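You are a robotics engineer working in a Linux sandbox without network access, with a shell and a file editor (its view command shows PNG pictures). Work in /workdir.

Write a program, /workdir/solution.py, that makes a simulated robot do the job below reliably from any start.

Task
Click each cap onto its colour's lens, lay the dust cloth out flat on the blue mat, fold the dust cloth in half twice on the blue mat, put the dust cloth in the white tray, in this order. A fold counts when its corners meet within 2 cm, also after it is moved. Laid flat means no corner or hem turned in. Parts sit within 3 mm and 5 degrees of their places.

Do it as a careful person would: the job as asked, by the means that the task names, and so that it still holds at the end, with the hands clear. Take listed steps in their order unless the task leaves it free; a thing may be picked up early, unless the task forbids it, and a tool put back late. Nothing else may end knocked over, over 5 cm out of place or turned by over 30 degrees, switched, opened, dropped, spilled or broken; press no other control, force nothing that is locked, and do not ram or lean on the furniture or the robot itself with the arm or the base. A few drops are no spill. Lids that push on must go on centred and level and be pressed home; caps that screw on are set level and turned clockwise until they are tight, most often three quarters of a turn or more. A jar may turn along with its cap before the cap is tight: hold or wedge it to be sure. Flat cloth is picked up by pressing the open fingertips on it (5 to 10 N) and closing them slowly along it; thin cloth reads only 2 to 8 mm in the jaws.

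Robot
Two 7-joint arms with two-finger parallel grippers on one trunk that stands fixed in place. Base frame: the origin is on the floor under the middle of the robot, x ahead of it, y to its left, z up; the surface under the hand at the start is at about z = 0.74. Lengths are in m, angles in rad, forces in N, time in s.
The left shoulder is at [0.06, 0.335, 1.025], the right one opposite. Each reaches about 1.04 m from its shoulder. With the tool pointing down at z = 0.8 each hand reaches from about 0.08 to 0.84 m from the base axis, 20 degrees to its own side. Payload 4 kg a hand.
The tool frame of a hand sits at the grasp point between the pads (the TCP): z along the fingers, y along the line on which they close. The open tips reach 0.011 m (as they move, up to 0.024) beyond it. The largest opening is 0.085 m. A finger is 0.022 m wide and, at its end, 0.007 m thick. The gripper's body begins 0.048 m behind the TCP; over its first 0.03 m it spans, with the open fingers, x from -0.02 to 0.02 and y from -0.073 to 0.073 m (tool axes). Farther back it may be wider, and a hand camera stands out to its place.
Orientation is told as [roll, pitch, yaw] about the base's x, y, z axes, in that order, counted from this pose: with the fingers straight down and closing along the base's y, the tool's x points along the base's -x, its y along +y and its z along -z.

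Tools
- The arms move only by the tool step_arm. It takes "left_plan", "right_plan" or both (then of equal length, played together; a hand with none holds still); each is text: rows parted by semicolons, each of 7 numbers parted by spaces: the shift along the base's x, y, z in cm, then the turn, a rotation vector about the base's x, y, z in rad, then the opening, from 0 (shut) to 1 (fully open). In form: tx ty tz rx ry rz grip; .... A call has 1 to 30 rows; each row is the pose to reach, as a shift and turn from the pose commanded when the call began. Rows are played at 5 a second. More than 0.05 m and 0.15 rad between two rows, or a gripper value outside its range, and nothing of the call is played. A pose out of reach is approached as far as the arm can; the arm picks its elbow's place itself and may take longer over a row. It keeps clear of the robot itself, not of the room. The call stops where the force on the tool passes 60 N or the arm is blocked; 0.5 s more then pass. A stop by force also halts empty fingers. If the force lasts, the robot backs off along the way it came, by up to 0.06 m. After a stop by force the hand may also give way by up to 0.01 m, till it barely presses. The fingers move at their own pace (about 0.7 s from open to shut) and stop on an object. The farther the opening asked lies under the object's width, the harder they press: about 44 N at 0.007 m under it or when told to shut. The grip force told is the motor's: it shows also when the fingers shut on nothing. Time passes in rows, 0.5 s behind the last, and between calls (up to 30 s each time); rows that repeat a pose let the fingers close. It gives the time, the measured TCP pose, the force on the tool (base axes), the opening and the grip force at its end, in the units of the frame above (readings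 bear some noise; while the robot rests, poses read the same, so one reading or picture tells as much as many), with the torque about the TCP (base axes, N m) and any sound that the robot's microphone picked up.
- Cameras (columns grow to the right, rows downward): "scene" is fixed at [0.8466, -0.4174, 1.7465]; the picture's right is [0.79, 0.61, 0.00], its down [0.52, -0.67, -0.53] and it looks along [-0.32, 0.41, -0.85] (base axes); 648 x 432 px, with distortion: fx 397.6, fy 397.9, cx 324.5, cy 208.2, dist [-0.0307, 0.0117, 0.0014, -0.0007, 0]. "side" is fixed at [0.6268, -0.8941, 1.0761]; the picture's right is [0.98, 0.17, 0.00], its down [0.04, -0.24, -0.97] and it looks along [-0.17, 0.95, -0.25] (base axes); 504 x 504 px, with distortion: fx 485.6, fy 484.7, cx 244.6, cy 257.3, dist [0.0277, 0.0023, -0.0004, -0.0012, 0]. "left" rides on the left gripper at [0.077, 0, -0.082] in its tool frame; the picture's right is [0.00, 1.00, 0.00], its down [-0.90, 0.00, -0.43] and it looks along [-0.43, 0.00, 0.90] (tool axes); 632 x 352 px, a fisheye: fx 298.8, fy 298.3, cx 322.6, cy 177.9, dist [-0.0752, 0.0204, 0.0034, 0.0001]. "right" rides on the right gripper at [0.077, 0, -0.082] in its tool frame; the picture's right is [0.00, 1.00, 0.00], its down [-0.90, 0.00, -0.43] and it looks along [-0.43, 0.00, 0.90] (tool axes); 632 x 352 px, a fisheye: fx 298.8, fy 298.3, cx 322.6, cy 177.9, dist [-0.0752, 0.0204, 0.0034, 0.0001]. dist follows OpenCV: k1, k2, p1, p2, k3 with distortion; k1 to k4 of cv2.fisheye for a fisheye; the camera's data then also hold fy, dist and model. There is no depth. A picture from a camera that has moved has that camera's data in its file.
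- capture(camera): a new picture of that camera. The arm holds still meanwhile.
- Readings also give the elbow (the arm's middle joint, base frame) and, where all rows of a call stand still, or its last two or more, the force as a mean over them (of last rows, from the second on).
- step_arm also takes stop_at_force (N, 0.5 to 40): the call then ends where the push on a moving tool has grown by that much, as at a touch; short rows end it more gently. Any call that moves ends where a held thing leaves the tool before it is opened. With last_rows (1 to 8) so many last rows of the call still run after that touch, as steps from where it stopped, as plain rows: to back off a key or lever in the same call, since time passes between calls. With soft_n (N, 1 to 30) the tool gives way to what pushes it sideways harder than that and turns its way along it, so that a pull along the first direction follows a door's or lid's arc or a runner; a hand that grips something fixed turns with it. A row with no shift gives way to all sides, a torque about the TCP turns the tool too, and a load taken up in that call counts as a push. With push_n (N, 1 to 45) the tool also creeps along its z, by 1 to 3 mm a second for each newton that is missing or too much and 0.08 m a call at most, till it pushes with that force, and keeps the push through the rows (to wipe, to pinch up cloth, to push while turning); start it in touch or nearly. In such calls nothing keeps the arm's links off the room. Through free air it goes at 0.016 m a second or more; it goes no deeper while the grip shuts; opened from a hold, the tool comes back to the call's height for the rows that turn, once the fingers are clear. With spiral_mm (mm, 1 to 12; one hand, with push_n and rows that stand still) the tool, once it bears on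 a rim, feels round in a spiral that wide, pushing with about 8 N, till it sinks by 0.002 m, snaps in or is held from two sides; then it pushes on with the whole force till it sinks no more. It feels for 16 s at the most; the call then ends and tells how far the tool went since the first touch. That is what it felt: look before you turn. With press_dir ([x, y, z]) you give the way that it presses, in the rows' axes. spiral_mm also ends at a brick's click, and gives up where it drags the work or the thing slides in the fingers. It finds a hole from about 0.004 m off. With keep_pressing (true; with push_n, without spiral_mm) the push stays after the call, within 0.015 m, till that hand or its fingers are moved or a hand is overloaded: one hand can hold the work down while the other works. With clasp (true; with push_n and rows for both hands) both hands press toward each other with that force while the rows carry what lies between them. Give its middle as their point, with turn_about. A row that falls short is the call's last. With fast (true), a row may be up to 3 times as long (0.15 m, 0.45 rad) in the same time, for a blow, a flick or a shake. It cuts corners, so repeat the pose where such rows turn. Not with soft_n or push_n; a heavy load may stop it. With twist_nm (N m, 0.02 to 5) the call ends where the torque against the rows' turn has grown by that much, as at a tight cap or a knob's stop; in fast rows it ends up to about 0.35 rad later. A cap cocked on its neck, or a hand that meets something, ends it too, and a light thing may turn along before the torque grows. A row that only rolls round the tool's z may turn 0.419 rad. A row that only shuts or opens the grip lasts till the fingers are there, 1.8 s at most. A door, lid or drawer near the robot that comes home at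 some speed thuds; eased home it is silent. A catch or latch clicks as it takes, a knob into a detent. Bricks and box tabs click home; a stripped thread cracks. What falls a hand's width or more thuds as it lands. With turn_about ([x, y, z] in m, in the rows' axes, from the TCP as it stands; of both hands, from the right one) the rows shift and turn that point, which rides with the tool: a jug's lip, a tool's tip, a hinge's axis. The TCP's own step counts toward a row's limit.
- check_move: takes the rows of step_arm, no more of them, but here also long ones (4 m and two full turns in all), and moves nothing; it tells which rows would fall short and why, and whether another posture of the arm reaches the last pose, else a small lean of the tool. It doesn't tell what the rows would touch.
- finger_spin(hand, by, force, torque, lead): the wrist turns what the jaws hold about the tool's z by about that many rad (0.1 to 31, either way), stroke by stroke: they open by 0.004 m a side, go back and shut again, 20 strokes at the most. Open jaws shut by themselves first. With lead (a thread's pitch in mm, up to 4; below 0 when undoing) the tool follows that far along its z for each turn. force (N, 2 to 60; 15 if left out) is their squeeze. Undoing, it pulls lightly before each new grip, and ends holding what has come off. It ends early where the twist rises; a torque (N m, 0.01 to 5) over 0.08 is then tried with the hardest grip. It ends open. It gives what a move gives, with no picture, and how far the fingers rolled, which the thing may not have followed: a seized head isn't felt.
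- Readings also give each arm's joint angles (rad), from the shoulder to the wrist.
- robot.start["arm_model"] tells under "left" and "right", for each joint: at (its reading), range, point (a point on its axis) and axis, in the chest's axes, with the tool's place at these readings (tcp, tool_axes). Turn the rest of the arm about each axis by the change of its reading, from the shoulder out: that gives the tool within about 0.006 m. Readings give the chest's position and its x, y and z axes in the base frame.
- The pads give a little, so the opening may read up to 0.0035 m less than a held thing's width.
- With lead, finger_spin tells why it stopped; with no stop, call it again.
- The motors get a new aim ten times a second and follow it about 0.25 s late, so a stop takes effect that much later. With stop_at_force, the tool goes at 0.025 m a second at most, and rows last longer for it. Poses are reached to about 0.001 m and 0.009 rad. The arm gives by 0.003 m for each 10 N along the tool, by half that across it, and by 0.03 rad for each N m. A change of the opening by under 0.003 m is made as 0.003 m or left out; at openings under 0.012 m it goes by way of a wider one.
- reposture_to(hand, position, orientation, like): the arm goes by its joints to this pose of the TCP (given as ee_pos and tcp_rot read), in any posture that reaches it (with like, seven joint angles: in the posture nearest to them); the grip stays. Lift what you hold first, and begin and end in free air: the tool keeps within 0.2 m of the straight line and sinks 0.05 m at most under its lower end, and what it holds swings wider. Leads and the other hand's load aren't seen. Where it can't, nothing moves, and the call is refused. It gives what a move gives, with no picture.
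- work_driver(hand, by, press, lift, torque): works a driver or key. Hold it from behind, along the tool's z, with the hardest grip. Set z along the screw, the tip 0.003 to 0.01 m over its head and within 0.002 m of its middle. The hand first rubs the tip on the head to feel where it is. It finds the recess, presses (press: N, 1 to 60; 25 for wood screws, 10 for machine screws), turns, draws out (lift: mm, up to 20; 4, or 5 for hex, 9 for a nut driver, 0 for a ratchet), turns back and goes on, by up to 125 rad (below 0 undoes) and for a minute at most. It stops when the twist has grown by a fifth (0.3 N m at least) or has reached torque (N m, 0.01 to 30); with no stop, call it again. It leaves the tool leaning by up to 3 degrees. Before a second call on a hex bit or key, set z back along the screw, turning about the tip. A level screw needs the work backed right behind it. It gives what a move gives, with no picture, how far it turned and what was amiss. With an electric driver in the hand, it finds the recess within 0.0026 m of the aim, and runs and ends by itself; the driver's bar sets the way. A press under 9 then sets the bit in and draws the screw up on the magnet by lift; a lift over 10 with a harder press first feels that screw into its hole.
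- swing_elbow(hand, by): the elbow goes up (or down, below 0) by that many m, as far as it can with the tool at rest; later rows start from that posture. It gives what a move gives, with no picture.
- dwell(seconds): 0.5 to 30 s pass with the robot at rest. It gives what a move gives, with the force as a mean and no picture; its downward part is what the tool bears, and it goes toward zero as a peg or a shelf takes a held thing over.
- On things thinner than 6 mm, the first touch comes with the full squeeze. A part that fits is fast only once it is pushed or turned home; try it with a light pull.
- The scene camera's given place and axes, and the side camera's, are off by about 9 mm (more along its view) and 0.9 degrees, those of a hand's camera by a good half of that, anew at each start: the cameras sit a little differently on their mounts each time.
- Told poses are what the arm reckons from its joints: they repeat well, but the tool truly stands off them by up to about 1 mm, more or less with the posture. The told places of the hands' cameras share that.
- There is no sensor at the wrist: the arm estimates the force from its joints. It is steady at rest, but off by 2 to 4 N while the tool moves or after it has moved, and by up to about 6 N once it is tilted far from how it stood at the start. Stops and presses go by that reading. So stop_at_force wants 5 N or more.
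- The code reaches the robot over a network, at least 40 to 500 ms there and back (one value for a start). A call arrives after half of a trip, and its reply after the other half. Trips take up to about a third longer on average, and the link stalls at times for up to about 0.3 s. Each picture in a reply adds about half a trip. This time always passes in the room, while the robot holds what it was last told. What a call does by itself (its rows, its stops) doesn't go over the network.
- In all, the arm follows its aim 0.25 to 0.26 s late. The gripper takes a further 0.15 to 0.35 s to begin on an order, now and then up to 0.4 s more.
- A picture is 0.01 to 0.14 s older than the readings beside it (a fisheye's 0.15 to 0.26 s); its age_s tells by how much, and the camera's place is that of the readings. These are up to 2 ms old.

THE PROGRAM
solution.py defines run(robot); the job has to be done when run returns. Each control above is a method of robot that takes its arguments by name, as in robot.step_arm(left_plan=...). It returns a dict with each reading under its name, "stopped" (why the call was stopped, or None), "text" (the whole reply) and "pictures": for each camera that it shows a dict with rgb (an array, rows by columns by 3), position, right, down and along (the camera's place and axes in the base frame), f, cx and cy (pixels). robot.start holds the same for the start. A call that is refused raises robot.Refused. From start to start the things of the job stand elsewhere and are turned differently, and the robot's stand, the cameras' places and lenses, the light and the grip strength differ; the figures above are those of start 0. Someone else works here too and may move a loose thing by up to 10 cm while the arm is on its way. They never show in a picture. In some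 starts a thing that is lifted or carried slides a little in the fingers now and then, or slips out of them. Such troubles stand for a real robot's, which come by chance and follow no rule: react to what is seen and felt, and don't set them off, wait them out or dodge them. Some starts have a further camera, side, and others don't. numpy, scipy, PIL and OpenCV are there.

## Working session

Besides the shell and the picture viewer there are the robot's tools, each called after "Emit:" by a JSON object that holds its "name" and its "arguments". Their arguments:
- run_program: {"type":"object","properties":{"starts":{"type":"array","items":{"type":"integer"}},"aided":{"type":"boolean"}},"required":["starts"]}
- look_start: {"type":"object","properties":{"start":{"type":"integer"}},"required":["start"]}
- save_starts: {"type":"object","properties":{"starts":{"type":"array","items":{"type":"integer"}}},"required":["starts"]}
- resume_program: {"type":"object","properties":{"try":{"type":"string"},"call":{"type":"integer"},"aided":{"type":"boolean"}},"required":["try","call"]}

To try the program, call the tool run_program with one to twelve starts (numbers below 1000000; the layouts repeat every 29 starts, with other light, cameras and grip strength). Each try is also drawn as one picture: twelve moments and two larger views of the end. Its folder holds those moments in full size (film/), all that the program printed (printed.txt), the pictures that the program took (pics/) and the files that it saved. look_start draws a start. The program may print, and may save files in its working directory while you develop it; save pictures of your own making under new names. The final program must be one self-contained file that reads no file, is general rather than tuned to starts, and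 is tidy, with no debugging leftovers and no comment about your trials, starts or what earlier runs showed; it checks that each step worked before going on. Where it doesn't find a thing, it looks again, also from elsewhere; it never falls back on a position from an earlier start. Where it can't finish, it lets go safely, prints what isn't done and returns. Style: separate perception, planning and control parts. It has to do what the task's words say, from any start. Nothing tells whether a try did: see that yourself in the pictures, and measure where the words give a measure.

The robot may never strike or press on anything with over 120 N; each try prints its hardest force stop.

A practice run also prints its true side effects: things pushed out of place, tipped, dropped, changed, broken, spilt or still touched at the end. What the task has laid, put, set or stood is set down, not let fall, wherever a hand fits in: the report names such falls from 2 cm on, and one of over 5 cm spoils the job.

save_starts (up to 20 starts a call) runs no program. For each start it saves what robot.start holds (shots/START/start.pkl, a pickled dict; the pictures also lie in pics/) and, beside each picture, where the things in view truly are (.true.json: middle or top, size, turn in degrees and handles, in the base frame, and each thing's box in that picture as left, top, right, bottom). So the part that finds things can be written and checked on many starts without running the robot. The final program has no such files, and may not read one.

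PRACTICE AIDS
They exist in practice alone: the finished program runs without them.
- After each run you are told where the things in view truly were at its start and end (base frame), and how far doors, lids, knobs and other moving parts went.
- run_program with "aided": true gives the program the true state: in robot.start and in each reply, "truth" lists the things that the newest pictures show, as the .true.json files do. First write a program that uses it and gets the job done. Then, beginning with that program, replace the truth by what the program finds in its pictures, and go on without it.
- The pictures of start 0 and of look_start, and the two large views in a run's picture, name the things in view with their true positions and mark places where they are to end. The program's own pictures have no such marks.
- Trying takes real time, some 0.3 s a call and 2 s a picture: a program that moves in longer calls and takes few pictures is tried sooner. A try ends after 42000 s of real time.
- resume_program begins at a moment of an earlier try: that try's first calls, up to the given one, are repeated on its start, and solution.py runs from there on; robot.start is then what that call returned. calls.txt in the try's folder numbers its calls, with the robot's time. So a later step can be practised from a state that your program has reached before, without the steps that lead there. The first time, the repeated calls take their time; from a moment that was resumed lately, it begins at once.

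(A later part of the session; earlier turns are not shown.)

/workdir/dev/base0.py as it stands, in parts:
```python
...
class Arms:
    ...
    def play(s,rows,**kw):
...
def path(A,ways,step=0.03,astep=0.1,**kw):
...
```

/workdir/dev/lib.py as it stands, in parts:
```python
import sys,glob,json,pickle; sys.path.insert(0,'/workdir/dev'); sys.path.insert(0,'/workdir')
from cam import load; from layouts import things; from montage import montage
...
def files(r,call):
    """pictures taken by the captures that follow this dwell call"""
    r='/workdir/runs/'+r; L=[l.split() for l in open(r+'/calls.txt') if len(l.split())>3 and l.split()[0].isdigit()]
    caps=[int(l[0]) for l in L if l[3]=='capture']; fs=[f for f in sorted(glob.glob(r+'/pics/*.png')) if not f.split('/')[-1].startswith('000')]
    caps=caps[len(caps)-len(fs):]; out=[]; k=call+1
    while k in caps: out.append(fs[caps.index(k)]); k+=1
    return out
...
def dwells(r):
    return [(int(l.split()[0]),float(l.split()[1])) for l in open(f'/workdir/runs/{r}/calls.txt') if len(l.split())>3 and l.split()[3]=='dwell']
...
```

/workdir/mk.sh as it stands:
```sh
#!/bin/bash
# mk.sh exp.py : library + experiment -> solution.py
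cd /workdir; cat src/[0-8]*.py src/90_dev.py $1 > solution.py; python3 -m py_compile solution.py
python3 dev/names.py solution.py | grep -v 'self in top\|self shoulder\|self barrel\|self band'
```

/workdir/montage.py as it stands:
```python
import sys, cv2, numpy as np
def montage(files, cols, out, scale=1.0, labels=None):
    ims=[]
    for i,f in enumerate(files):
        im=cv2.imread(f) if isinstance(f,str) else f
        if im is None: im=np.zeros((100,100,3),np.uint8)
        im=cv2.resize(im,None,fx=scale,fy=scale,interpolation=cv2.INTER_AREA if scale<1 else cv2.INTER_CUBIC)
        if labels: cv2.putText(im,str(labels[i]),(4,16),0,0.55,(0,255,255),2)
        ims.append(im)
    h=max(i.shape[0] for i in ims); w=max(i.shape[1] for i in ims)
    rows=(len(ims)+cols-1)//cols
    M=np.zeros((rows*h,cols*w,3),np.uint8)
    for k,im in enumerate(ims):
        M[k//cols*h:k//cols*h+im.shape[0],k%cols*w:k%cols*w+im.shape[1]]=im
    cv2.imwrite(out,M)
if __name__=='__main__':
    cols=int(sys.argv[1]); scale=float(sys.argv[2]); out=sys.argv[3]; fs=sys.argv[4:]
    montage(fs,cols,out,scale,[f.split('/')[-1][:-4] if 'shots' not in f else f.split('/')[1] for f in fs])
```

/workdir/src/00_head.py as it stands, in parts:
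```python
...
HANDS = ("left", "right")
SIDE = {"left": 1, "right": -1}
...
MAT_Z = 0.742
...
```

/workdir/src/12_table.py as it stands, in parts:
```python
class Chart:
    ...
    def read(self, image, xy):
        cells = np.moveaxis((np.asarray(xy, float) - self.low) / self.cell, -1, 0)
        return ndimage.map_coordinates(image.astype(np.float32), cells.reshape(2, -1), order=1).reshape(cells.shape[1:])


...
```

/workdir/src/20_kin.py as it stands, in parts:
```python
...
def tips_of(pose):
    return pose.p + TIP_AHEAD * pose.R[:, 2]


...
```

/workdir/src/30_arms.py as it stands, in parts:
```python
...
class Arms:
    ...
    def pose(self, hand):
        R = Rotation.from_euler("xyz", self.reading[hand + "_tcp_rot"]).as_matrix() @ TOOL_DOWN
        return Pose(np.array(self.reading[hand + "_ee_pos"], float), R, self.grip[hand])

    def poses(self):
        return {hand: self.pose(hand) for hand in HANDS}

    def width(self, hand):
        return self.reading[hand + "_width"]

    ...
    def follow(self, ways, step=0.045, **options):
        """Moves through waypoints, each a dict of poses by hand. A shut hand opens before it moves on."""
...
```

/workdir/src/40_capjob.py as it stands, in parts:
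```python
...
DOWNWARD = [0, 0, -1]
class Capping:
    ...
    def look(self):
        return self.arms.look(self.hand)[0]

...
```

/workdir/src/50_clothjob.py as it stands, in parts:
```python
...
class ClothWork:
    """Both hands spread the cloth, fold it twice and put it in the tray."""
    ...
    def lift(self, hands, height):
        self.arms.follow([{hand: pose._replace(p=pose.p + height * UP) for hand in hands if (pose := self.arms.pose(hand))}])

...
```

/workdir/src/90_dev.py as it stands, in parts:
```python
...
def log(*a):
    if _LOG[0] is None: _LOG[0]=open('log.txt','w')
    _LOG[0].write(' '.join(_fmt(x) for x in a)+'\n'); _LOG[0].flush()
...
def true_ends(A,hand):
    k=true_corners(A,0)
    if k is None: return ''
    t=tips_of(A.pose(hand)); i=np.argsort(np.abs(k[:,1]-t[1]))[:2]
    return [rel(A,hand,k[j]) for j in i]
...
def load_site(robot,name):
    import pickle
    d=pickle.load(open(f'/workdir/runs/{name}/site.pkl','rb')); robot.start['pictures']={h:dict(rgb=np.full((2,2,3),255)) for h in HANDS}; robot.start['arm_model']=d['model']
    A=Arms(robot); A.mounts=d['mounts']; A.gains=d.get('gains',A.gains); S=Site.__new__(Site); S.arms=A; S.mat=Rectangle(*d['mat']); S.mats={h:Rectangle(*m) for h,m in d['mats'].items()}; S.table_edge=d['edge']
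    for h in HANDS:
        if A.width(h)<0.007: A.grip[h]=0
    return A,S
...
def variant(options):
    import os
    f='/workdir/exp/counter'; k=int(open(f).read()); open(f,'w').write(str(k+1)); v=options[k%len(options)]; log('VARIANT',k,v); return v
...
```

View /workdir/v/m.png

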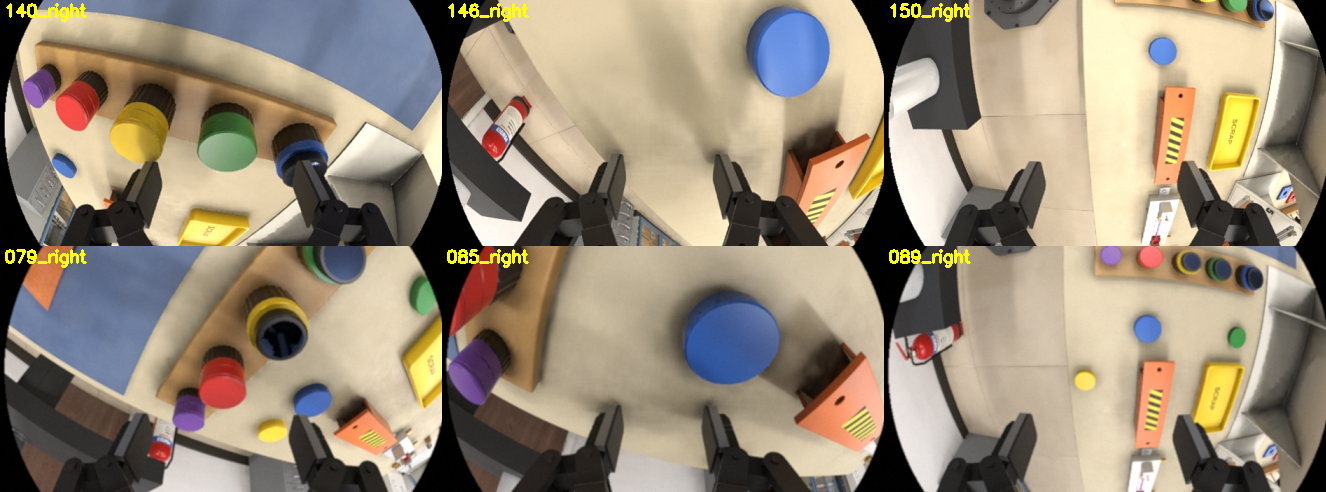

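Emit:
{"name": "run_program", "arguments": {"starts": [1024,1025,1026,1027,1028,1029,1030,1031,1032,1033,1034,1035]}}

```text
start 1024: the program ran to its end; ended at 551 s after 284 calls; force stops 0; side effects: none; picture: runs/189_start1024/film.png
truly, at the start (base frame, m): purple lens cap middle [0.485, -0.581, 0.746], turned -110.0 degrees; red lens cap middle [0.679, -0.479, 0.746], turned 103.0 degrees; yellow lens cap middle [0.658, -0.418, 0.746], turned -49.0 degrees; green lens cap middle [0.75, -0.443, 0.746], turned 30.0 degrees; blue lens cap middle [0.543, -0.479, 0.746], turned -11.0 degrees; dust cloth middle [0.638, -0.034, 0.751], its own corners [[0.515, -0.236, 0.743], [0.662, -0.167, 0.743], [0.77, 0.16, 0.762], [0.636, 0.094, 0.743]], 39% lying open; blue mat top [0.675, -0.06, 0.742], turned -90.0 degrees; white tray top [0.581, 0.329, 0.744], turned -91.0 degrees; chamber cover middle [0.58, -0.62, 0.757], turned -90.0 degrees
truly, at the end (base frame, m): purple lens cap middle [0.503, -0.37, 0.776], turned -30.0 degrees; red lens cap middle [0.555, -0.37, 0.782], turned 143.0 degrees; yellow lens cap middle [0.611, -0.37, 0.79], turned -32.0 degrees; green lens cap middle [0.67, -0.37, 0.778], turned 63.0 degrees; blue lens cap middle [0.733, -0.37, 0.786], turned 81.0 degrees; dust cloth middle [0.576, 0.334, 0.749], its own corners [[0.472, 0.394, 0.745], [0.469, 0.391, 0.746], [0.474, 0.387, 0.75], [0.483, 0.395, 0.745]], 27% lying open; blue mat top [0.675, -0.06, 0.742], turned -90.0 degrees; white tray top [0.581, 0.329, 0.744], turned -91.0 degrees; white tray middle [0.581, 0.329, 0.755], turned -91.0 degrees; chamber cover middle [0.58, -0.62, 0.757], turned -90.0 degrees; scrap tray middle [0.72, -0.62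, 0.751], turned -90.0 degrees
green cap: it was not between the fingers
cloth: the fingers missed the middle of an edge
Done: the lenses are capped and the folded cloth is in the tray.

start 1025: the program ran to its end; ended at 507 s after 237 calls; force stops 0; side effects: none; picture: runs/189_start1025/film.png
truly, at the start (base frame, m): purple lens cap middle [0.492, -0.493, 0.746], turned 87.0 degrees; red lens cap middle [0.463, -0.393, 0.746], turned 129.0 degrees; yellow lens cap middle [0.538, -0.421, 0.746], turned -98.0 degrees; green lens cap middle [0.746, -0.416, 0.746], turned -86.0 degrees; blue lens cap middle [0.662, -0.394, 0.746], turned -164.0 degrees; dust cloth middle [0.634, 0.02, 0.751], its own corners [[0.554, -0.204, 0.743], [0.687, -0.106, 0.743], [0.722, 0.237, 0.761], [0.605, 0.144, 0.743]], 39% lying open; blue mat top [0.675, -0.01, 0.742], turned -90.0 degrees; white tray top [0.602, 0.39, 0.744], turned -89.0 degrees; chamber cover middle [0.58, -0.57, 0.757], turned -90.0 degrees
truly, at the end (base frame, m): purple lens cap middle [0.503, -0.32, 0.776], turned 69.0 degrees; red lens cap middle [0.555, -0.32, 0.782], turned 112.0 degrees; yellow lens cap middle [0.611, -0.32, 0.79], turned -105.0 degrees; green lens cap middle [0.67, -0.32, 0.778], turned -63.0 degrees; blue lens cap middle [0.733, -0.32, 0.786], turned 157.0 degrees; dust cloth middle [0.596, 0.386, 0.748], its own corners [[0.492, 0.445, 0.746], [0.493, 0.448, 0.749], [0.495, 0.442, 0.752], [0.498, 0.447, 0.745]], 26% lying open; blue mat top [0.675, -0.01, 0.742], turned -90.0 degrees; white tray top [0.601, 0.39, 0.744], turned -89.0 degrees; white tray middle [0.601, 0.39, 0.755], turned -89.0 degrees; chamber cover middle [0.58, -0.57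, 0.757], turned -90.0 degrees; scrap tray middle [0.72, -0.57, 0.751], turned -90.0 degrees
Done: the lenses are capped and the folded cloth is in the tray.

start 1026: the program ran to its end; ended at 548 s after 293 calls; force stops 0; side effects: none; picture: runs/189_start1026/film.png
truly, at the start (base frame, m): purple lens cap middle [0.668, -0.382, 0.746], turned -58.0 degrees; red lens cap middle [0.583, -0.361, 0.746], turned -135.0 degrees; yellow lens cap middle [0.457, -0.303, 0.746], turned 86.0 degrees; green lens cap middle [0.515, -0.344, 0.746], turned 5.0 degrees; blue lens cap middle [0.478, -0.424, 0.746], turned -132.0 degrees; dust cloth middle [0.643, 0.032, 0.751], its own corners [[0.534, -0.18, 0.743], [0.676, -0.097, 0.743], [0.76, 0.236, 0.761], [0.631, 0.159, 0.743]], 38% lying open; blue mat top [0.675, 0.04, 0.742], turned -90.0 degrees; white tray top [0.603, 0.418, 0.744], turned -91.0 degrees; chamber cover middle [0.58, -0.52, 0.757], turned -90.0 degrees
truly, at the end (base frame, m): purple lens cap middle [0.503, -0.27, 0.776], turned -68.0 degrees; red lens cap middle [0.555, -0.27, 0.782], turned -150.0 degrees; yellow lens cap middle [0.611, -0.27, 0.79], turned 45.0 degrees; green lens cap middle [0.67, -0.27, 0.778], turned 12.0 degrees; blue lens cap middle [0.733, -0.27, 0.786], turned -95.0 degrees; dust cloth middle [0.599, 0.415, 0.751], its own corners [[0.496, 0.479, 0.747], [0.497, 0.477, 0.749], [0.5, 0.477, 0.752], [0.503, 0.473, 0.745]], 26% lying open; blue mat top [0.675, 0.04, 0.742], turned -90.0 degrees; white tray top [0.603, 0.418, 0.744], turned -91.0 degrees; chamber cover middle [0.58, -0.52, 0.757], turned -90.0 degrees; white tray middle [0.603, 0.418, 0.755], turned -91.0 degrees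; scrap tray middle [0.72, -0.52, 0.751], turned -90.0 degrees
blue cap: it left the fingers on the way
cloth: the fingers missed the middle of an edge
Done: the lenses are capped and the folded cloth is in the tray.

start 1027: the program ran to its end; ended at 448 s after 246 calls; force stops 0; side effects: none; picture: runs/189_start1027/film.png
truly, at the start (base frame, m): purple lens cap middle [0.64, -0.492, 0.746], turned 77.0 degrees; red lens cap middle [0.678, -0.404, 0.746], turned 83.0 degrees; yellow lens cap middle [0.484, -0.451, 0.746], turned 12.0 degrees; green lens cap middle [0.744, -0.415, 0.746], turned -23.0 degrees; blue lens cap middle [0.585, -0.412, 0.746], turned -113.0 degrees; dust cloth middle [0.727, -0.045, 0.751], its own corners [[0.62, -0.258, 0.743], [0.764, -0.175, 0.743], [0.842, 0.159, 0.762], [0.714, 0.082, 0.743]], 39% lying open; blue mat top [0.675, -0.01, 0.742], turned -90.0 degrees; white tray top [0.64, 0.403, 0.744], turned -91.0 degrees; chamber cover middle [0.58, -0.57, 0.757], turned -90.0 degrees; scrap tray middle [0.72, -0.57, 0.751], turned -90.0 degrees; white tray middle [0.64, 0.403, 0.755], turned -91.0 degrees; microscope leaflet middle [0.901, -0.49, 0.873], turned 90.0 degrees
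truly, at the end (base frame, m): purple lens cap middle [0.503, -0.32, 0.776], turned 95.0 degrees; red lens cap middle [0.555, -0.32, 0.782], turned 129.0 degrees; yellow lens cap middle [0.611, -0.32, 0.79], turned -21.0 degrees; green lens cap middle [0.67, -0.32, 0.778], turned 6.0 degrees; blue lens cap middle [0.733, -0.32, 0.786], turned -78.0 degrees; dust cloth middle [0.633, 0.404, 0.749], its own corners [[0.536, 0.471, 0.746], [0.536, 0.472, 0.748], [0.536, 0.466, 0.752], [0.539, 0.47, 0.745]], 27% lying open; blue mat top [0.675, -0.01, 0.742], turned -90.0 degrees; white tray top [0.64, 0.403, 0.744], turned -91.0 degrees; white tray middle [0.64, 0.403, 0.755], turned -91.0 degrees; chamber cover middle [0.58, -0.57, 0.757], turned -90.0 degrees; scrap tray middle [0.72, -0.57, 0.751], turned -90.0 degrees
red cap: it was not between the fingers
Done: the lenses are capped and the folded cloth is in the tray.

start 1028: the program ran to its end; ended at 457 s after 243 calls; force stops 0; side effects: none; picture: runs/189_start1028/film.png
truly, at the start (base frame, m): purple lens cap middle [0.667, -0.4, 0.746], turned -1.0 degrees; red lens cap middle [0.607, -0.423, 0.746], turned -87.0 degrees; yellow lens cap middle [0.455, -0.392, 0.746], turned -18.0 degrees; green lens cap middle [0.742, -0.405, 0.746], turned -67.0 degrees; blue lens cap middle [0.541, -0.421, 0.746], turned 109.0 degrees; dust cloth middle [0.655, 0.016, 0.751], its own corners [[0.489, -0.154, 0.743], [0.65, -0.119, 0.743], [0.825, 0.176, 0.761], [0.682, 0.14, 0.743]], 39% lying open; blue mat top [0.675, -0.01, 0.742], turned -90.0 degrees; white tray top [0.646, 0.384, 0.744], turned -96.0 degrees; chamber cover middle [0.58, -0.57, 0.757], turned -90.0 degrees
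truly, at the end (base frame, m): purple lens cap middle [0.503, -0.32, 0.776], turned -18.0 degrees; red lens cap middle [0.555, -0.32, 0.782], turned -104.0 degrees; yellow lens cap middle [0.611, -0.32, 0.79], turned -51.0 degrees; green lens cap middle [0.67, -0.32, 0.778], turned -46.0 degrees; blue lens cap middle [0.733, -0.32, 0.786], turned 172.0 degrees; dust cloth middle [0.64, 0.384, 0.748], its own corners [[0.541, 0.456, 0.746], [0.545, 0.455, 0.748], [0.545, 0.449, 0.752], [0.547, 0.453, 0.745]], 28% lying open; blue mat top [0.675, -0.01, 0.742], turned -90.0 degrees; white tray top [0.646, 0.384, 0.744], turned -96.0 degrees; white tray middle [0.646, 0.384, 0.755], turned -96.0 degrees; chamber cover middle [0.58, -0.57, 0.757], turned -90.0 degrees; scrap tray middle [0.72, -0.57, 0.751], turned -90.0 degrees
Done: the lenses are capped and the folded cloth is in the tray.

start 1029: the program ran to its end; ended at 470 s after 242 calls; force stops 0; side effects: none; picture: runs/189_start1029/film.png
truly, at the start (base frame, m): purple lens cap middle [0.658, -0.553, 0.746], turned -27.0 degrees; red lens cap middle [0.624, -0.489, 0.746], turned -94.0 degrees; yellow lens cap middle [0.485, -0.549, 0.746], turned 66.0 degrees; green lens cap middle [0.723, -0.531, 0.746], turned 39.0 degrees; blue lens cap middle [0.567, -0.509, 0.746], turned -86.0 degrees; dust cloth middle [0.622, -0.125, 0.751], its own corners [[0.536, -0.346, 0.743], [0.671, -0.251, 0.743], [0.716, 0.092, 0.761], [0.597, 0.001, 0.743]], 39% lying open; blue mat top [0.675, -0.11, 0.742], turned -90.0 degrees; white tray top [0.654, 0.273, 0.744], turned -86.0 degrees; chamber cover middle [0.58, -0.67, 0.757], turned -90.0 degrees
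truly, at the end (base frame, m): purple lens cap middle [0.503, -0.42, 0.776], turned -15.0 degrees; red lens cap middle [0.555, -0.42, 0.782], turned -83.0 degrees; yellow lens cap middle [0.611, -0.42, 0.79], turned 66.0 degrees; green lens cap middle [0.67, -0.42, 0.778], turned -2.0 degrees; blue lens cap middle [0.733, -0.42, 0.786], turned 7.0 degrees; dust cloth middle [0.649, 0.27, 0.748], its own corners [[0.544, 0.327, 0.746], [0.546, 0.33, 0.751], [0.547, 0.324, 0.753], [0.548, 0.329, 0.745]], 27% lying open; blue mat top [0.675, -0.11, 0.742], turned -90.0 degrees; white tray top [0.654, 0.273, 0.744], turned -86.0 degrees; white tray middle [0.654, 0.273, 0.755], turned -86.0 degrees; chamber cover middle [0.58, -0.67, 0.757], turned -90.0 degrees; scrap tray middle [0.72, -0.67, 0.751], turned -90.0 degrees
Done: the lenses are capped and the folded cloth is in the tray.

start 1030: the program ran to its end; ended at 429 s after 242 calls; force stops 0; side effects: none; picture: runs/189_start1030/film.png
truly, at the start (base frame, m): purple lens cap middle [0.767, -0.327, 0.746], turned -67.0 degrees; red lens cap middle [0.717, -0.381, 0.746], turned 104.0 degrees; yellow lens cap middle [0.521, -0.349, 0.746], turned 33.0 degrees; green lens cap middle [0.631, -0.349, 0.746], turned -150.0 degrees; blue lens cap middle [0.485, -0.419, 0.746], turned 28.0 degrees; dust cloth middle [0.71, 0.036, 0.751], its own corners [[0.611, -0.18, 0.743], [0.752, -0.093, 0.743], [0.816, 0.244, 0.763], [0.692, 0.162, 0.743]], 39% lying open; blue mat top [0.675, 0.04, 0.742], turned -90.0 degrees; white tray top [0.623, 0.428, 0.744], turned -96.0 degrees; chamber cover middle [0.58, -0.52, 0.757], turned -90.0 degrees; scrap tray middle [0.72, -0.52,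 0.751], turned -90.0 degrees
truly, at the end (base frame, m): purple lens cap middle [0.503, -0.27, 0.776], turned -53.0 degrees; red lens cap middle [0.555, -0.27, 0.782], turned 147.0 degrees; yellow lens cap middle [0.611, -0.27, 0.79], turned 8.0 degrees; green lens cap middle [0.67, -0.27, 0.778], turned -168.0 degrees; blue lens cap middle [0.733, -0.27, 0.786], turned 118.0 degrees; dust cloth middle [0.619, 0.435, 0.752], its own corners [[0.516, 0.495, 0.746], [0.521, 0.5, 0.748], [0.523, 0.492, 0.751], [0.525, 0.495, 0.745]], 25% lying open; blue mat top [0.675, 0.04, 0.742], turned -90.0 degrees; white tray top [0.623, 0.428, 0.744], turned -96.0 degrees; chamber cover middle [0.58, -0.52, 0.757], turned -90.0 degrees; white tray middle [0.623, 0.428, 0.755], turned -96.0 degrees; scrap tray middle [0.72, -0.52, 0.751], turned -90.0 degrees
Done: the lenses are capped and the folded cloth is in the tray.

start 1031: the program ran to its end; ended at 387 s after 236 calls; force stops 0; side effects: none; picture: runs/189_start1031/film.png
truly, at the start (base frame, m): purple lens cap middle [0.706, -0.499, 0.746], turned -89.0 degrees; red lens cap middle [0.452, -0.415, 0.746], turned -119.0 degrees; yellow lens cap middle [0.492, -0.471, 0.746], turned -95.0 degrees; green lens cap middle [0.705, -0.439, 0.746], turned -173.0 degrees; blue lens cap middle [0.552, -0.482, 0.746], turned 83.0 degrees; dust cloth middle [0.701, -0.036, 0.751], its own corners [[0.581, -0.241, 0.743], [0.729, -0.167, 0.743], [0.83, 0.16, 0.762], [0.697, 0.092, 0.743]], 38% lying open; blue mat top [0.675, -0.06, 0.742], turned -90.0 degrees; white tray top [0.58, 0.315, 0.744], turned -90.0 degrees; chamber cover middle [0.58, -0.62, 0.757], turned -90.0 degrees
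truly, at the end (base frame, m): purple lens cap middle [0.503, -0.37, 0.776], turned -71.0 degrees; red lens cap middle [0.555, -0.37, 0.782], turned -127.0 degrees; yellow lens cap middle [0.611, -0.37, 0.79], turned -49.0 degrees; green lens cap middle [0.67, -0.37, 0.778], turned -167.0 degrees; blue lens cap middle [0.733, -0.37, 0.786], turned 158.0 degrees; dust cloth middle [0.573, 0.314, 0.748], its own corners [[0.47, 0.375, 0.746], [0.471, 0.378, 0.752], [0.473, 0.37, 0.753], [0.475, 0.375, 0.745]], 27% lying open; blue mat top [0.675, -0.06, 0.742], turned -90.0 degrees; white tray top [0.58, 0.315, 0.744], turned -90.0 degrees; white tray middle [0.58, 0.315, 0.755], turned -90.0 degrees; chamber cover middle [0.58, -0.62, 0.757], turned -90.0 degrees; scrap tray middle [0.72, -0.62, 0.751], turned -90.0 degrees
Done: the lenses are capped and the folded cloth is in the tray.

start 1032: the program ran to its end; ended at 495 s after 252 calls; force stops 0; side effects: none; picture: runs/189_start1032/film.png
truly, at the start (base frame, m): purple lens cap middle [0.741, -0.307, 0.746], turned -53.0 degrees; red lens cap middle [0.626, -0.312, 0.746], turned -160.0 degrees; yellow lens cap middle [0.471, -0.359, 0.746], turned -129.0 degrees; green lens cap middle [0.684, -0.345, 0.746], turned -88.0 degrees; blue lens cap middle [0.558, -0.326, 0.746], turned -156.0 degrees; dust cloth middle [0.643, 0.06, 0.751], its own corners [[0.528, -0.148, 0.743], [0.673, -0.072, 0.743], [0.766, 0.26, 0.762], [0.635, 0.188, 0.743]], 38% lying open; blue mat top [0.675, 0.09, 0.742], turned -90.0 degrees; white tray top [0.649, 0.485, 0.744], turned -91.0 degrees; chamber cover middle [0.58, -0.47, 0.757], turned -90.0 degrees
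truly, at the end (base frame, m): purple lens cap middle [0.503, -0.22, 0.776], turned -60.0 degrees; red lens cap middle [0.555, -0.22, 0.782], turned -160.0 degrees; yellow lens cap middle [0.611, -0.22, 0.79], turned -128.0 degrees; green lens cap middle [0.67, -0.22, 0.778], turned -101.0 degrees; blue lens cap middle [0.733, -0.22, 0.786], turned -82.0 degrees; dust cloth middle [0.641, 0.484, 0.748], its own corners [[0.544, 0.554, 0.746], [0.543, 0.554, 0.75], [0.544, 0.546, 0.752], [0.551, 0.554, 0.745]], 27% lying open; blue mat top [0.675, 0.09, 0.742], turned -90.0 degrees; white tray top [0.649, 0.485, 0.744], turned -91.0 degrees; chamber cover middle [0.575, -0.462, 0.757], turned -82.0 degrees; white tray middle [0.649, 0.485, 0.755], turned -91.0 degrees; scrap tray middle [0.72, -0.47, 0.751], turned -90.0 degrees
red cap: it was not between the fingers
Done: the lenses are capped and the folded cloth is in the tray.

start 1033: the program ran to its end; ended at 406 s after 236 calls; force stops 0; side effects: none; picture: runs/189_start1033/film.png
truly, at the start (base frame, m): purple lens cap middle [0.727, -0.337, 0.746], turned -113.0 degrees; red lens cap middle [0.519, -0.385, 0.746], turned -164.0 degrees; yellow lens cap middle [0.534, -0.296, 0.746], turned -81.0 degrees; green lens cap middle [0.755, -0.277, 0.746], turned -100.0 degrees; blue lens cap middle [0.658, -0.305, 0.746], turned -133.0 degrees; dust cloth middle [0.684, 0.084, 0.751], its own corners [[0.506, -0.074, 0.743], [0.669, -0.048, 0.743], [0.872, 0.226, 0.765], [0.718, 0.208, 0.743]], 39% lying open; blue mat top [0.675, 0.09, 0.742], turned -90.0 degrees; white tray top [0.613, 0.477, 0.744], turned -92.0 degrees; chamber cover middle [0.58, -0.47, 0.757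], turned -90.0 degrees; scrap tray middle [0.72, -0.47, 0.751], turned -90.0 degrees
truly, at the end (base frame, m): purple lens cap middle [0.503, -0.22, 0.776], turned -68.0 degrees; red lens cap middle [0.555, -0.22, 0.782], turned -124.0 degrees; yellow lens cap middle [0.611, -0.22, 0.79], turned -64.0 degrees; green lens cap middle [0.67, -0.22, 0.778], turned -100.0 degrees; blue lens cap middle [0.733, -0.22, 0.786], turned -53.0 degrees; dust cloth middle [0.603, 0.479, 0.748], its own corners [[0.506, 0.552, 0.746], [0.508, 0.552, 0.749], [0.509, 0.544, 0.751], [0.512, 0.55, 0.745]], 27% lying open; blue mat top [0.675, 0.09, 0.742], turned -90.0 degrees; white tray top [0.613, 0.477, 0.744], turned -92.0 degrees; chamber cover middle [0.58, -0.47, 0.757], turned -90.0 degrees; white tray middle [0.613, 0.477, 0.755], turned -92.0 degrees; scrap tray middle [0.72, -0.47, 0.751], turned -90.0 degrees
Done: the lenses are capped and the folded cloth is in the tray.

start 1034: the program ran to its end; ended at 533 s after 248 calls; force stops 0; side effects: none; picture: runs/189_start1034/film.png
truly, at the start (base frame, m): purple lens cap middle [0.697, -0.362, 0.746], turned -93.0 degrees; red lens cap middle [0.475, -0.321, 0.746], turned 180.0 degrees; yellow lens cap middle [0.464, -0.442, 0.746], turned -165.0 degrees; green lens cap middle [0.627, -0.381, 0.746], turned 180.0 degrees; blue lens cap middle [0.546, -0.368, 0.746], turned -74.0 degrees; dust cloth middle [0.65, 0.018, 0.751], its own corners [[0.575, -0.207, 0.743], [0.704, -0.106, 0.743], [0.732, 0.238, 0.761], [0.619, 0.142, 0.743]], 38% lying open; blue mat top [0.675, 0.04, 0.742], turned -90.0 degrees; white tray top [0.661, 0.414, 0.744], turned -90.0 degrees; chamber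 cover middle [0.58, -0.52, 0.757], turned -90.0 degrees
truly, at the end (base frame, m): purple lens cap middle [0.503, -0.27, 0.776], turned -107.0 degrees; red lens cap middle [0.555, -0.27, 0.782], turned -174.0 degrees; yellow lens cap middle [0.611, -0.27, 0.79], turned -174.0 degrees; green lens cap middle [0.67, -0.27, 0.778], turned 173.0 degrees; blue lens cap middle [0.733, -0.27, 0.786], turned 23.0 degrees; dust cloth middle [0.646, 0.406, 0.75], its own corners [[0.536, 0.463, 0.745], [0.547, 0.46, 0.748], [0.545, 0.457, 0.749], [0.535, 0.452, 0.745]], 26% lying open; blue mat top [0.675, 0.04, 0.742], turned -90.0 degrees; white tray top [0.661, 0.414, 0.744], turned -90.0 degrees; chamber cover middle [0.58, -0.52, 0.757], turned -90.0 degrees; white tray middle [0.661, 0.414, 0.755], turned -90.0 degrees; scrap tray middle [0.72, -0.52, 0.751], turned -90.0 degrees
Done: the lenses are capped and the folded cloth is in the tray.

start 1035: the program ran to its end; ended at 433 s after 252 calls; force stops 0; side effects: none; picture: runs/189_start1035/film.png
truly, at the start (base frame, m): purple lens cap middle [0.679, -0.394, 0.746], turned -60.0 degrees; red lens cap middle [0.584, -0.353, 0.746], turned -91.0 degrees; yellow lens cap middle [0.474, -0.479, 0.746], turned 30.0 degrees; green lens cap middle [0.746, -0.381, 0.746], turned 132.0 degrees; blue lens cap middle [0.493, -0.363, 0.746], turned -162.0 degrees; dust cloth middle [0.616, 0.021, 0.751], its own corners [[0.486, -0.178, 0.743], [0.635, -0.114, 0.743], [0.755, 0.211, 0.76], [0.618, 0.148, 0.743]], 39% lying open; blue mat top [0.675, 0.04, 0.742], turned -90.0 degrees; white tray top [0.613, 0.445, 0.744], turned -89.0 degrees; chamber cover middle [0.58, -0.52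, 0.757], turned -90.0 degrees
truly, at the end (base frame, m): purple lens cap middle [0.503, -0.27, 0.776], turned -69.0 degrees; red lens cap middle [0.555, -0.27, 0.782], turned -97.0 degrees; yellow lens cap middle [0.611, -0.27, 0.79], turned 18.0 degrees; green lens cap middle [0.67, -0.27, 0.778], turned 155.0 degrees; blue lens cap middle [0.733, -0.27, 0.786], turned -100.0 degrees; dust cloth middle [0.605, 0.44, 0.749], its own corners [[0.504, 0.502, 0.747], [0.505, 0.507, 0.747], [0.505, 0.499, 0.75], [0.508, 0.501, 0.745]], 27% lying open; blue mat top [0.675, 0.04, 0.742], turned -90.0 degrees; white tray top [0.613, 0.445, 0.744], turned -89.0 degrees; chamber cover middle [0.58, -0.52, 0.757], turned -90.0 degrees; white tray middle [0.613, 0.445, 0.755], turned -89.0 degrees; scrap tray middle [0.72, -0.52, 0.751], turned -90.0 degrees
purple cap: it was not between the fingers
Done: the lenses are capped and the folded cloth is in the tray.
```

```bash
cd /workdir; cat src/22_capplan.py | grep -v "# DEV"; python3 montage.py 3 0.7 v/m.png $(ls runs/189_start1032/pics/*right.png | sed -n '5p;9,16p')
```

```text
# ---------------------------------------------------------------------------
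# Planning: how to hold a cap
# ---------------------------------------------------------------------------

CAP_TILT = 0.25
CAP_PLAY = 0.007
# Balls (x, y, z, radius) in the tool frame along the camera's view of what lies between the fingers.
SIGHT_BALLS = np.array([[0.023, 0, -0.016, 0.012], [0.035, 0, -0.03, 0.01], [0.046, 0, -0.044, 0.008]])


class Obstacles:
    """What stands on the table besides the caps: low clutter, the lenses, and tall things behind them."""

    def __init__(self, chart, cluttered, lenses, caps):
        self.chart, self.lenses = chart, lenses
        for cap in caps:
            cluttered = cluttered & (np.linalg.norm(chart.xy - cap.xy, axis=2) > cap.radius + 0.005)
        behind = chart.xy[..., 0] > max(lens.x for lens in lenses) + 0.065
        self.to_low = ndimage.distance_transform_edt(~cluttered) * chart.cell
        self.to_tall = ndimage.distance_transform_edt(~(cluttered & behind)) * chart.cell

    def clearance(self, middles, radii, caps):
        """The least clearance of some balls from these things and some caps."""
        xy = middles[:, :2]
        charted = np.clip(xy, self.chart.xy[0, 0], self.chart.xy[-1, -1])
        sides = [(self.chart.read(self.to_low, charted), TABLE_Z + 0.035),
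                 (self.chart.read(self.to_tall, charted), TABLE_Z + 0.26)]
        sides += [(np.linalg.norm(xy - lens.xy, axis=1) - lens.band, lens.top + 0.004) for lens in self.lenses]
        sides += [(np.linalg.norm(xy - cap.xy, axis=1) - cap.radius, TABLE_Z + 0.02) for cap in caps]
        return min((np.hypot(side.clip(0), (middles[:, 2] - top).clip(0)) - radii).min() for side, top in sides)


def finger_balls(grip):
    """Balls (x, y, z, radius) in the tool frame round the fingers at an opening."""
    half = grip * FULL_OPENING / 2
    pads = [[x, half + 0.004, z, 0.005] for x in (-0.007, 0, 0.007) for z in (0.017, 0.005)]
    one = np.array(pads + [[0, half + 0.008, -0.01, 0.012], [0, half + 0.014, -0.03, 0.016]])
    return np.vstack([one, one * [1, -1, 1, 1]])


def cap_pose(middle, yaw, grip):
    """The pose in which the fingers hold a cap whose underside is at this point."""
    R = tool(yaw, CAP_TILT)
    lowest = FINGER_HALF_WIDTH * np.sin(CAP_TILT) + 0.001
    return Pose(middle + lowest * UP - tip_ahead(grip) * R[:, 2], R, grip)


def cap_grip(cap):
    return 2 * (cap.radius + CAP_PLAY) / FULL_OPENING


def pressing_pose(top, yaw):
    """The pose with the shut fingertips flat on a point."""
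    return Pose(top + TIP_AHEAD * UP, tool(yaw), 0)


def best_yaw(hand, pose_at, clearance, wound, failed=()):
    """The yaw whose pose is clear, in reach and in sight, unlike those that failed, and rolls the wrist little from a winding."""
    def merit(yaw):
        pose = pose_at(yaw)
        roll = winding(hand, pose)
        reach = WRIST_REACH - wrist_distance(hand, point(pose.p, TABLE_Z + 0.1), pose.R)
        room, sight = (clearance(pose.p + shape[:, :3] @ pose.R.T, shape[:, 3])
                       for shape in (np.vstack([finger_balls(pose.grip), HAND_BALLS[3:]]), SIGHT_BALLS))
        repeats = sum(abs(wrap(yaw - other)) < 0.7 for other in failed)
        return (min(room, 0.008) + 0.4 * min(sight, 0.002) - 0.004 * repeats + 5 * min(reach, 0)
                + 0.05 * min(abs(wrap(roll)) - 0.45, 0) - 0.0006 * abs(roll - wound))

    yaw = max(np.arange(-np.pi, np.pi, 0.1), key=merit)
    return yaw
```

View /workdir/v/m.png

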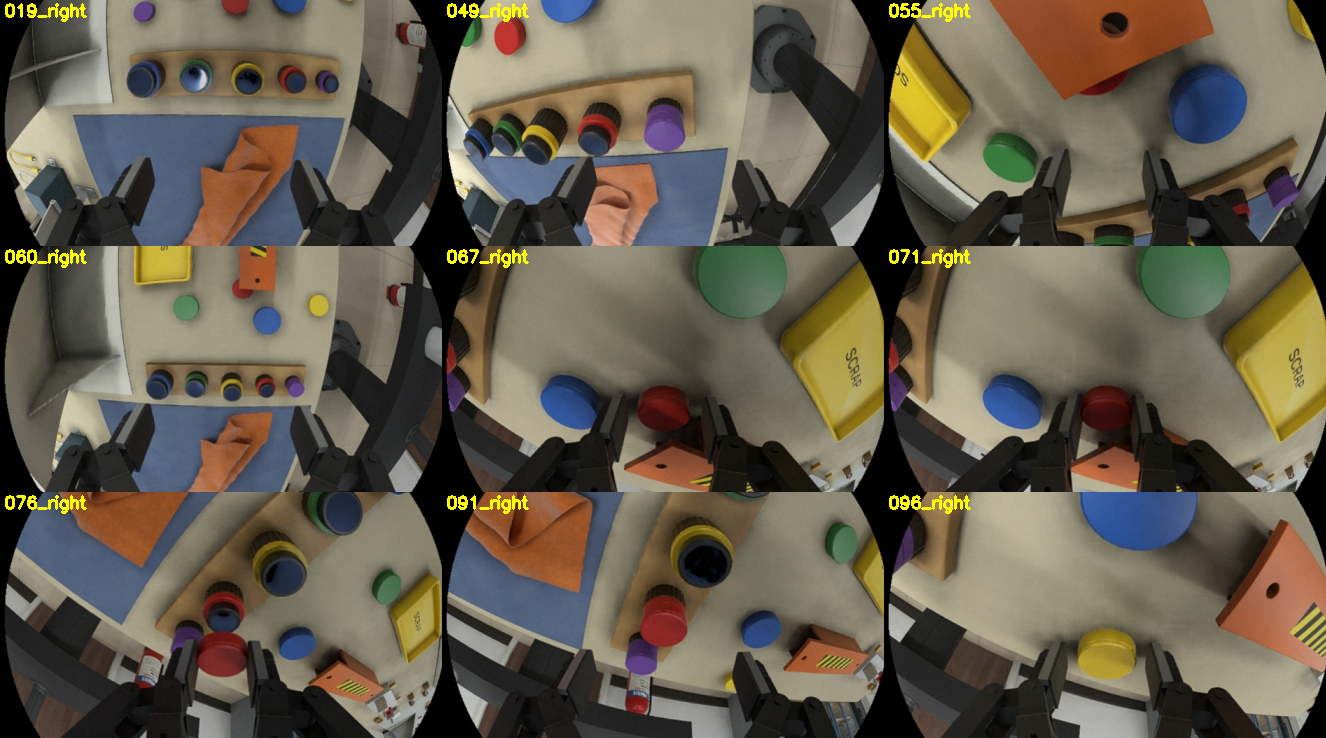

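```bash
cd /workdir && F=""; for s in 1024 1026; do P=($(ls runs/189_start$s/pics/*.png | tail -32)); echo ${P[@]##*/}; done; for s in 1024 1026; do P=($(ls runs/189_start$s/pics/*.png | tail -25)); F="$F ${P[2]} ${P[3]} ${P[4]} ${P[5]}"; done;  P=($(ls runs/189_start1034/pics/*.png | tail -22)); F="$F ${P[9]} ${P[10]} ${P[11]} ${P[21]}"; python3 montage.py 4 0.56 v/m.png $F
```

```text
180_right.png 184_right.png 188_right.png 195_left.png 199_left.png 212_left.png 213_right.png 222_left.png 223_right.png 227_left.png 228_right.png 233_left.png 234_right.png 247_left.png 248_right.png 257_left.png 258_right.png 262_left.png 263_right.png 268_left.png 269_right.png 276_right.png 285_left.png 286_right.png 290_left.png 291_right.png 298_left.png 299_right.png 303_left.png 309_left.png 318_left.png 325_left.png
189_right.png 192_right.png 197_right.png 203_left.png 208_left.png 221_left.png 222_right.png 231_left.png 232_right.png 236_left.png 237_right.png 242_left.png 243_right.png 256_left.png 257_right.png 265_left.png 266_right.png 271_left.png 272_right.png 276_left.png 277_right.png 285_right.png 294_left.png 295_right.png 298_left.png 299_right.png 306_left.png 307_right.png 312_left.png 317_left.png 326_left.png 333_left.png
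```

View /workdir/v/m.png

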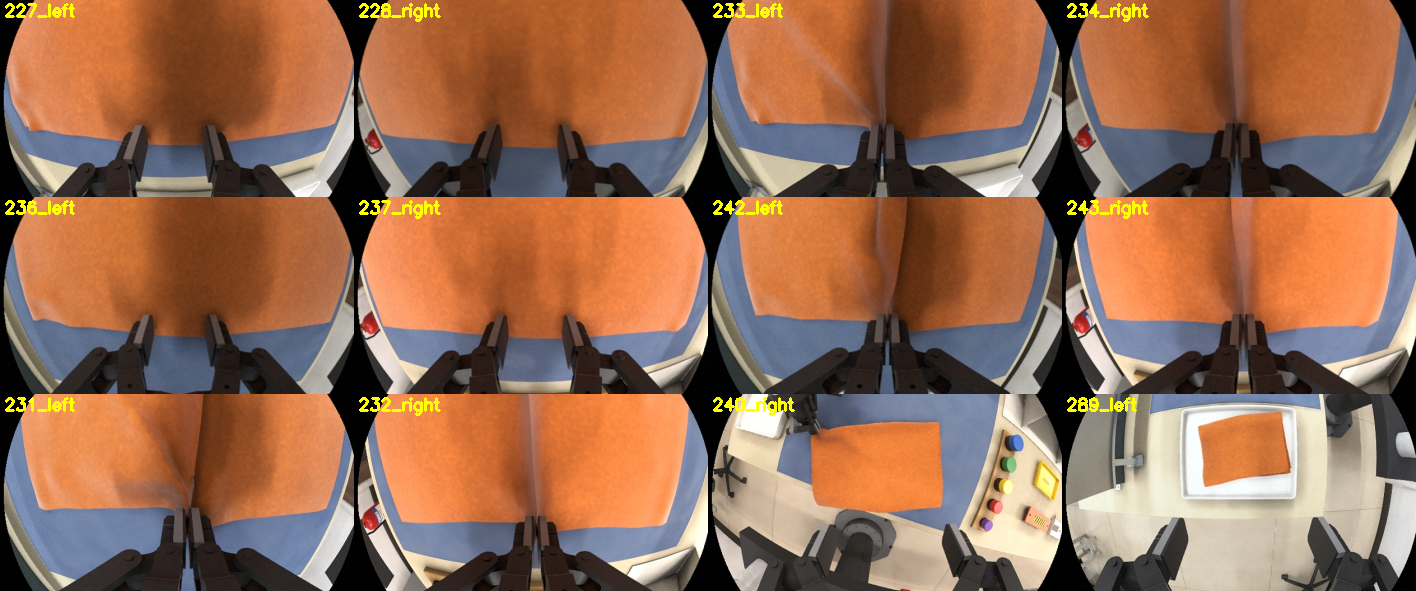

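```bash
cd /workdir && cat > /tmp/c.py <<'E'
import sys; sys.path.insert(0,'/workdir/dev')
from lib import *
for r,p in (('189_start1024','227_left'),('189_start1026','236_left'),('189_start1034','231_left')):
    D=[c for c,_ in dwells(r)]
    for c in D:
        if any(p in f for f in files(r,c)): print(r,c,'previous',D[D.index(c)-1])
E
python3 /tmp/c.py; cat > exp/f3.py <<'E'
def ends(A,tag,ax):
    A.look('left'); out=[]
    for h in HANDS:
        e=sorted(true_ends(A,h),key=lambda e:-e[1]); out+=[h[0],*(x[ax] for x in e)]+['GAP %.0f'%(1000*np.linalg.norm((e[0]-e[1])[ax])),'w%.1f'%(1000*A.width(h))]*(len(ax)>1)
    return out
def moved(A,d,grip=None): return {h:p._replace(p=p.p+np.array(d)*[1,SIDE[h],1],grip=grip or p.grip) for h,p in A.poses().items()}
def run(robot):
    try:
        A,S=load_site(robot,'187_start316'); W=ClothWork(A,S)
        out,op,shares,force=variant(eval(open('/workdir/exp/variants').read()))
        A.follow([moved(A,[0,0,0.02]),moved(A,[0,out,0.02],op),moved(A,[0,out,0],op)],step=0.01)
        F=[A.force(h)/1000 for h in HANDS]
        A.play({h:[p._replace(grip=s*op) for s in shares] for h,p in A.poses().items()},push_n=force,press_dir=DOWNWARD)
        F+=['->']+[A.force(h)/1000 for h in HANDS]+['z',np.array([tips_of(A.pose(h))[2]-MAT_Z for h in HANDS])]
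        W.lift(HANDS,0.025); low=ends(A,'',[1])
        W.lift(HANDS,0.2); log(*F,*low,'|',*ends(A,'',[0,2]))
    except Exception as e:
        import traceback; log('CRASH',traceback.format_exc()[-600:])
E
echo "[(0,0.5,(1,1,0,0),9),(0,0.5,(1,1,.85,.7,.55,.4,0,0),9),(0,0.5,(1,1,0,0),5.5),(0,0.36,(1,1,0,0),9)]" > exp/variants; echo 0 > exp/counter; ./mk.sh exp/f3.py
```

```text
189_start1024 192 previous 187
189_start1026 201 previous 196
189_start1034 193 previous 188
```

```bash
cd /workdir && ls && ls src exp | head -80 && cat exp/f3.py && cat exp/variants exp/counter && wc -l solution.py dev/solution_188.py && diff -rq src src_bak_188
```

```text
__pycache__
dev
exp
final.sh
mk.sh
montage.py
pics
pv.sh
runs
shots
solution.py
src
src_bak_049
src_bak_050
src_bak_052
src_bak_057
src_bak_071
src_bak_072
src_bak_075
src_bak_082
src_bak_085Y
src_bak_089
src_bak_090pin
src_bak_091
src_bak_123
src_bak_154
src_bak_159
src_bak_162
src_bak_166
src_bak_167
src_bak_178
src_bak_188
start0
v
exp:
a1.py
a2.py
a3.py
a4.py
a5.py
c1.py
c2.py
c3.py
counter
e1.py
e2.py
e3.py
e4.py
f1.py
f2.py
f3.py
full.py
g1.py
g2.py
g3.py
g4.py
g5.py
g6.py
g7.py
g8.py
k1.py
p1.py
p2.py
p3.py
p4.py
p5.py
p6.py
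pt.py
r1.py
r10.py
r11.py
r12.py
r13.py
r14.py
r15.py
r16.py
r17.py
r18.py
r19.py
r2.py
r20.py
r21.py
r22.py
r23.py
r24.py
r3.py
r4.py
r5.py
r6.py
r7.py
r8.py
r9.py
s1.py
s10.py
s2.py
s3.py
s4.py
s4lib.py
s5.py
s5_.py
s6.py
s7.py
s8.py
s9.py
t1.py
t2.py
t3.py
variants

src:
00_head.py
10_see.py
12_table.py
14_caps.py
def ends(A,tag,ax):
    A.look('left'); out=[]
    for h in HANDS:
        e=sorted(true_ends(A,h),key=lambda e:-e[1]); out+=[h[0],*(x[ax] for x in e)]+['GAP %.0f'%(1000*np.linalg.norm((e[0]-e[1])[ax])),'w%.1f'%(1000*A.width(h))]*(len(ax)>1)
    return out
def moved(A,d,grip=None): return {h:p._replace(p=p.p+np.array(d)*[1,SIDE[h],1],grip=grip or p.grip) for h,p in A.poses().items()}
def run(robot):
    try:
        A,S=load_site(robot,'187_start316'); W=ClothWork(A,S)
        out,op,shares,force=variant(eval(open('/workdir/exp/variants').read()))
        A.follow([moved(A,[0,0,0.02]),moved(A,[0,out,0.02],op),moved(A,[0,out,0],op)],step=0.01)
        F=[A.force(h)/1000 for h in HANDS]
        A.play({h:[p._replace(grip=s*op) for s in shares] for h,p in A.poses().items()},push_n=force,press_dir=DOWNWARD)
        F+=['->']+[A.force(h)/1000 for h in HANDS]+['z',np.array([tips_of(A.pose(h))[2]-MAT_Z for h in HANDS])]
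        W.lift(HANDS,0.025); low=ends(A,'',[1])
        W.lift(HANDS,0.2); log(*F,*low,'|',*ends(A,'',[0,2]))
    except Exception as e:
        import traceback; log('CRASH',traceback.format_exc()[-600:])
[(0,0.5,(1,1,0,0),9),(0,0.5,(1,1,.85,.7,.55,.4,0,0),9),(0,0.5,(1,1,0,0),5.5),(0,0.36,(1,1,0,0),9)]
0
  2193 solution.py
  2021 dev/solution_188.py
  4214 total
```

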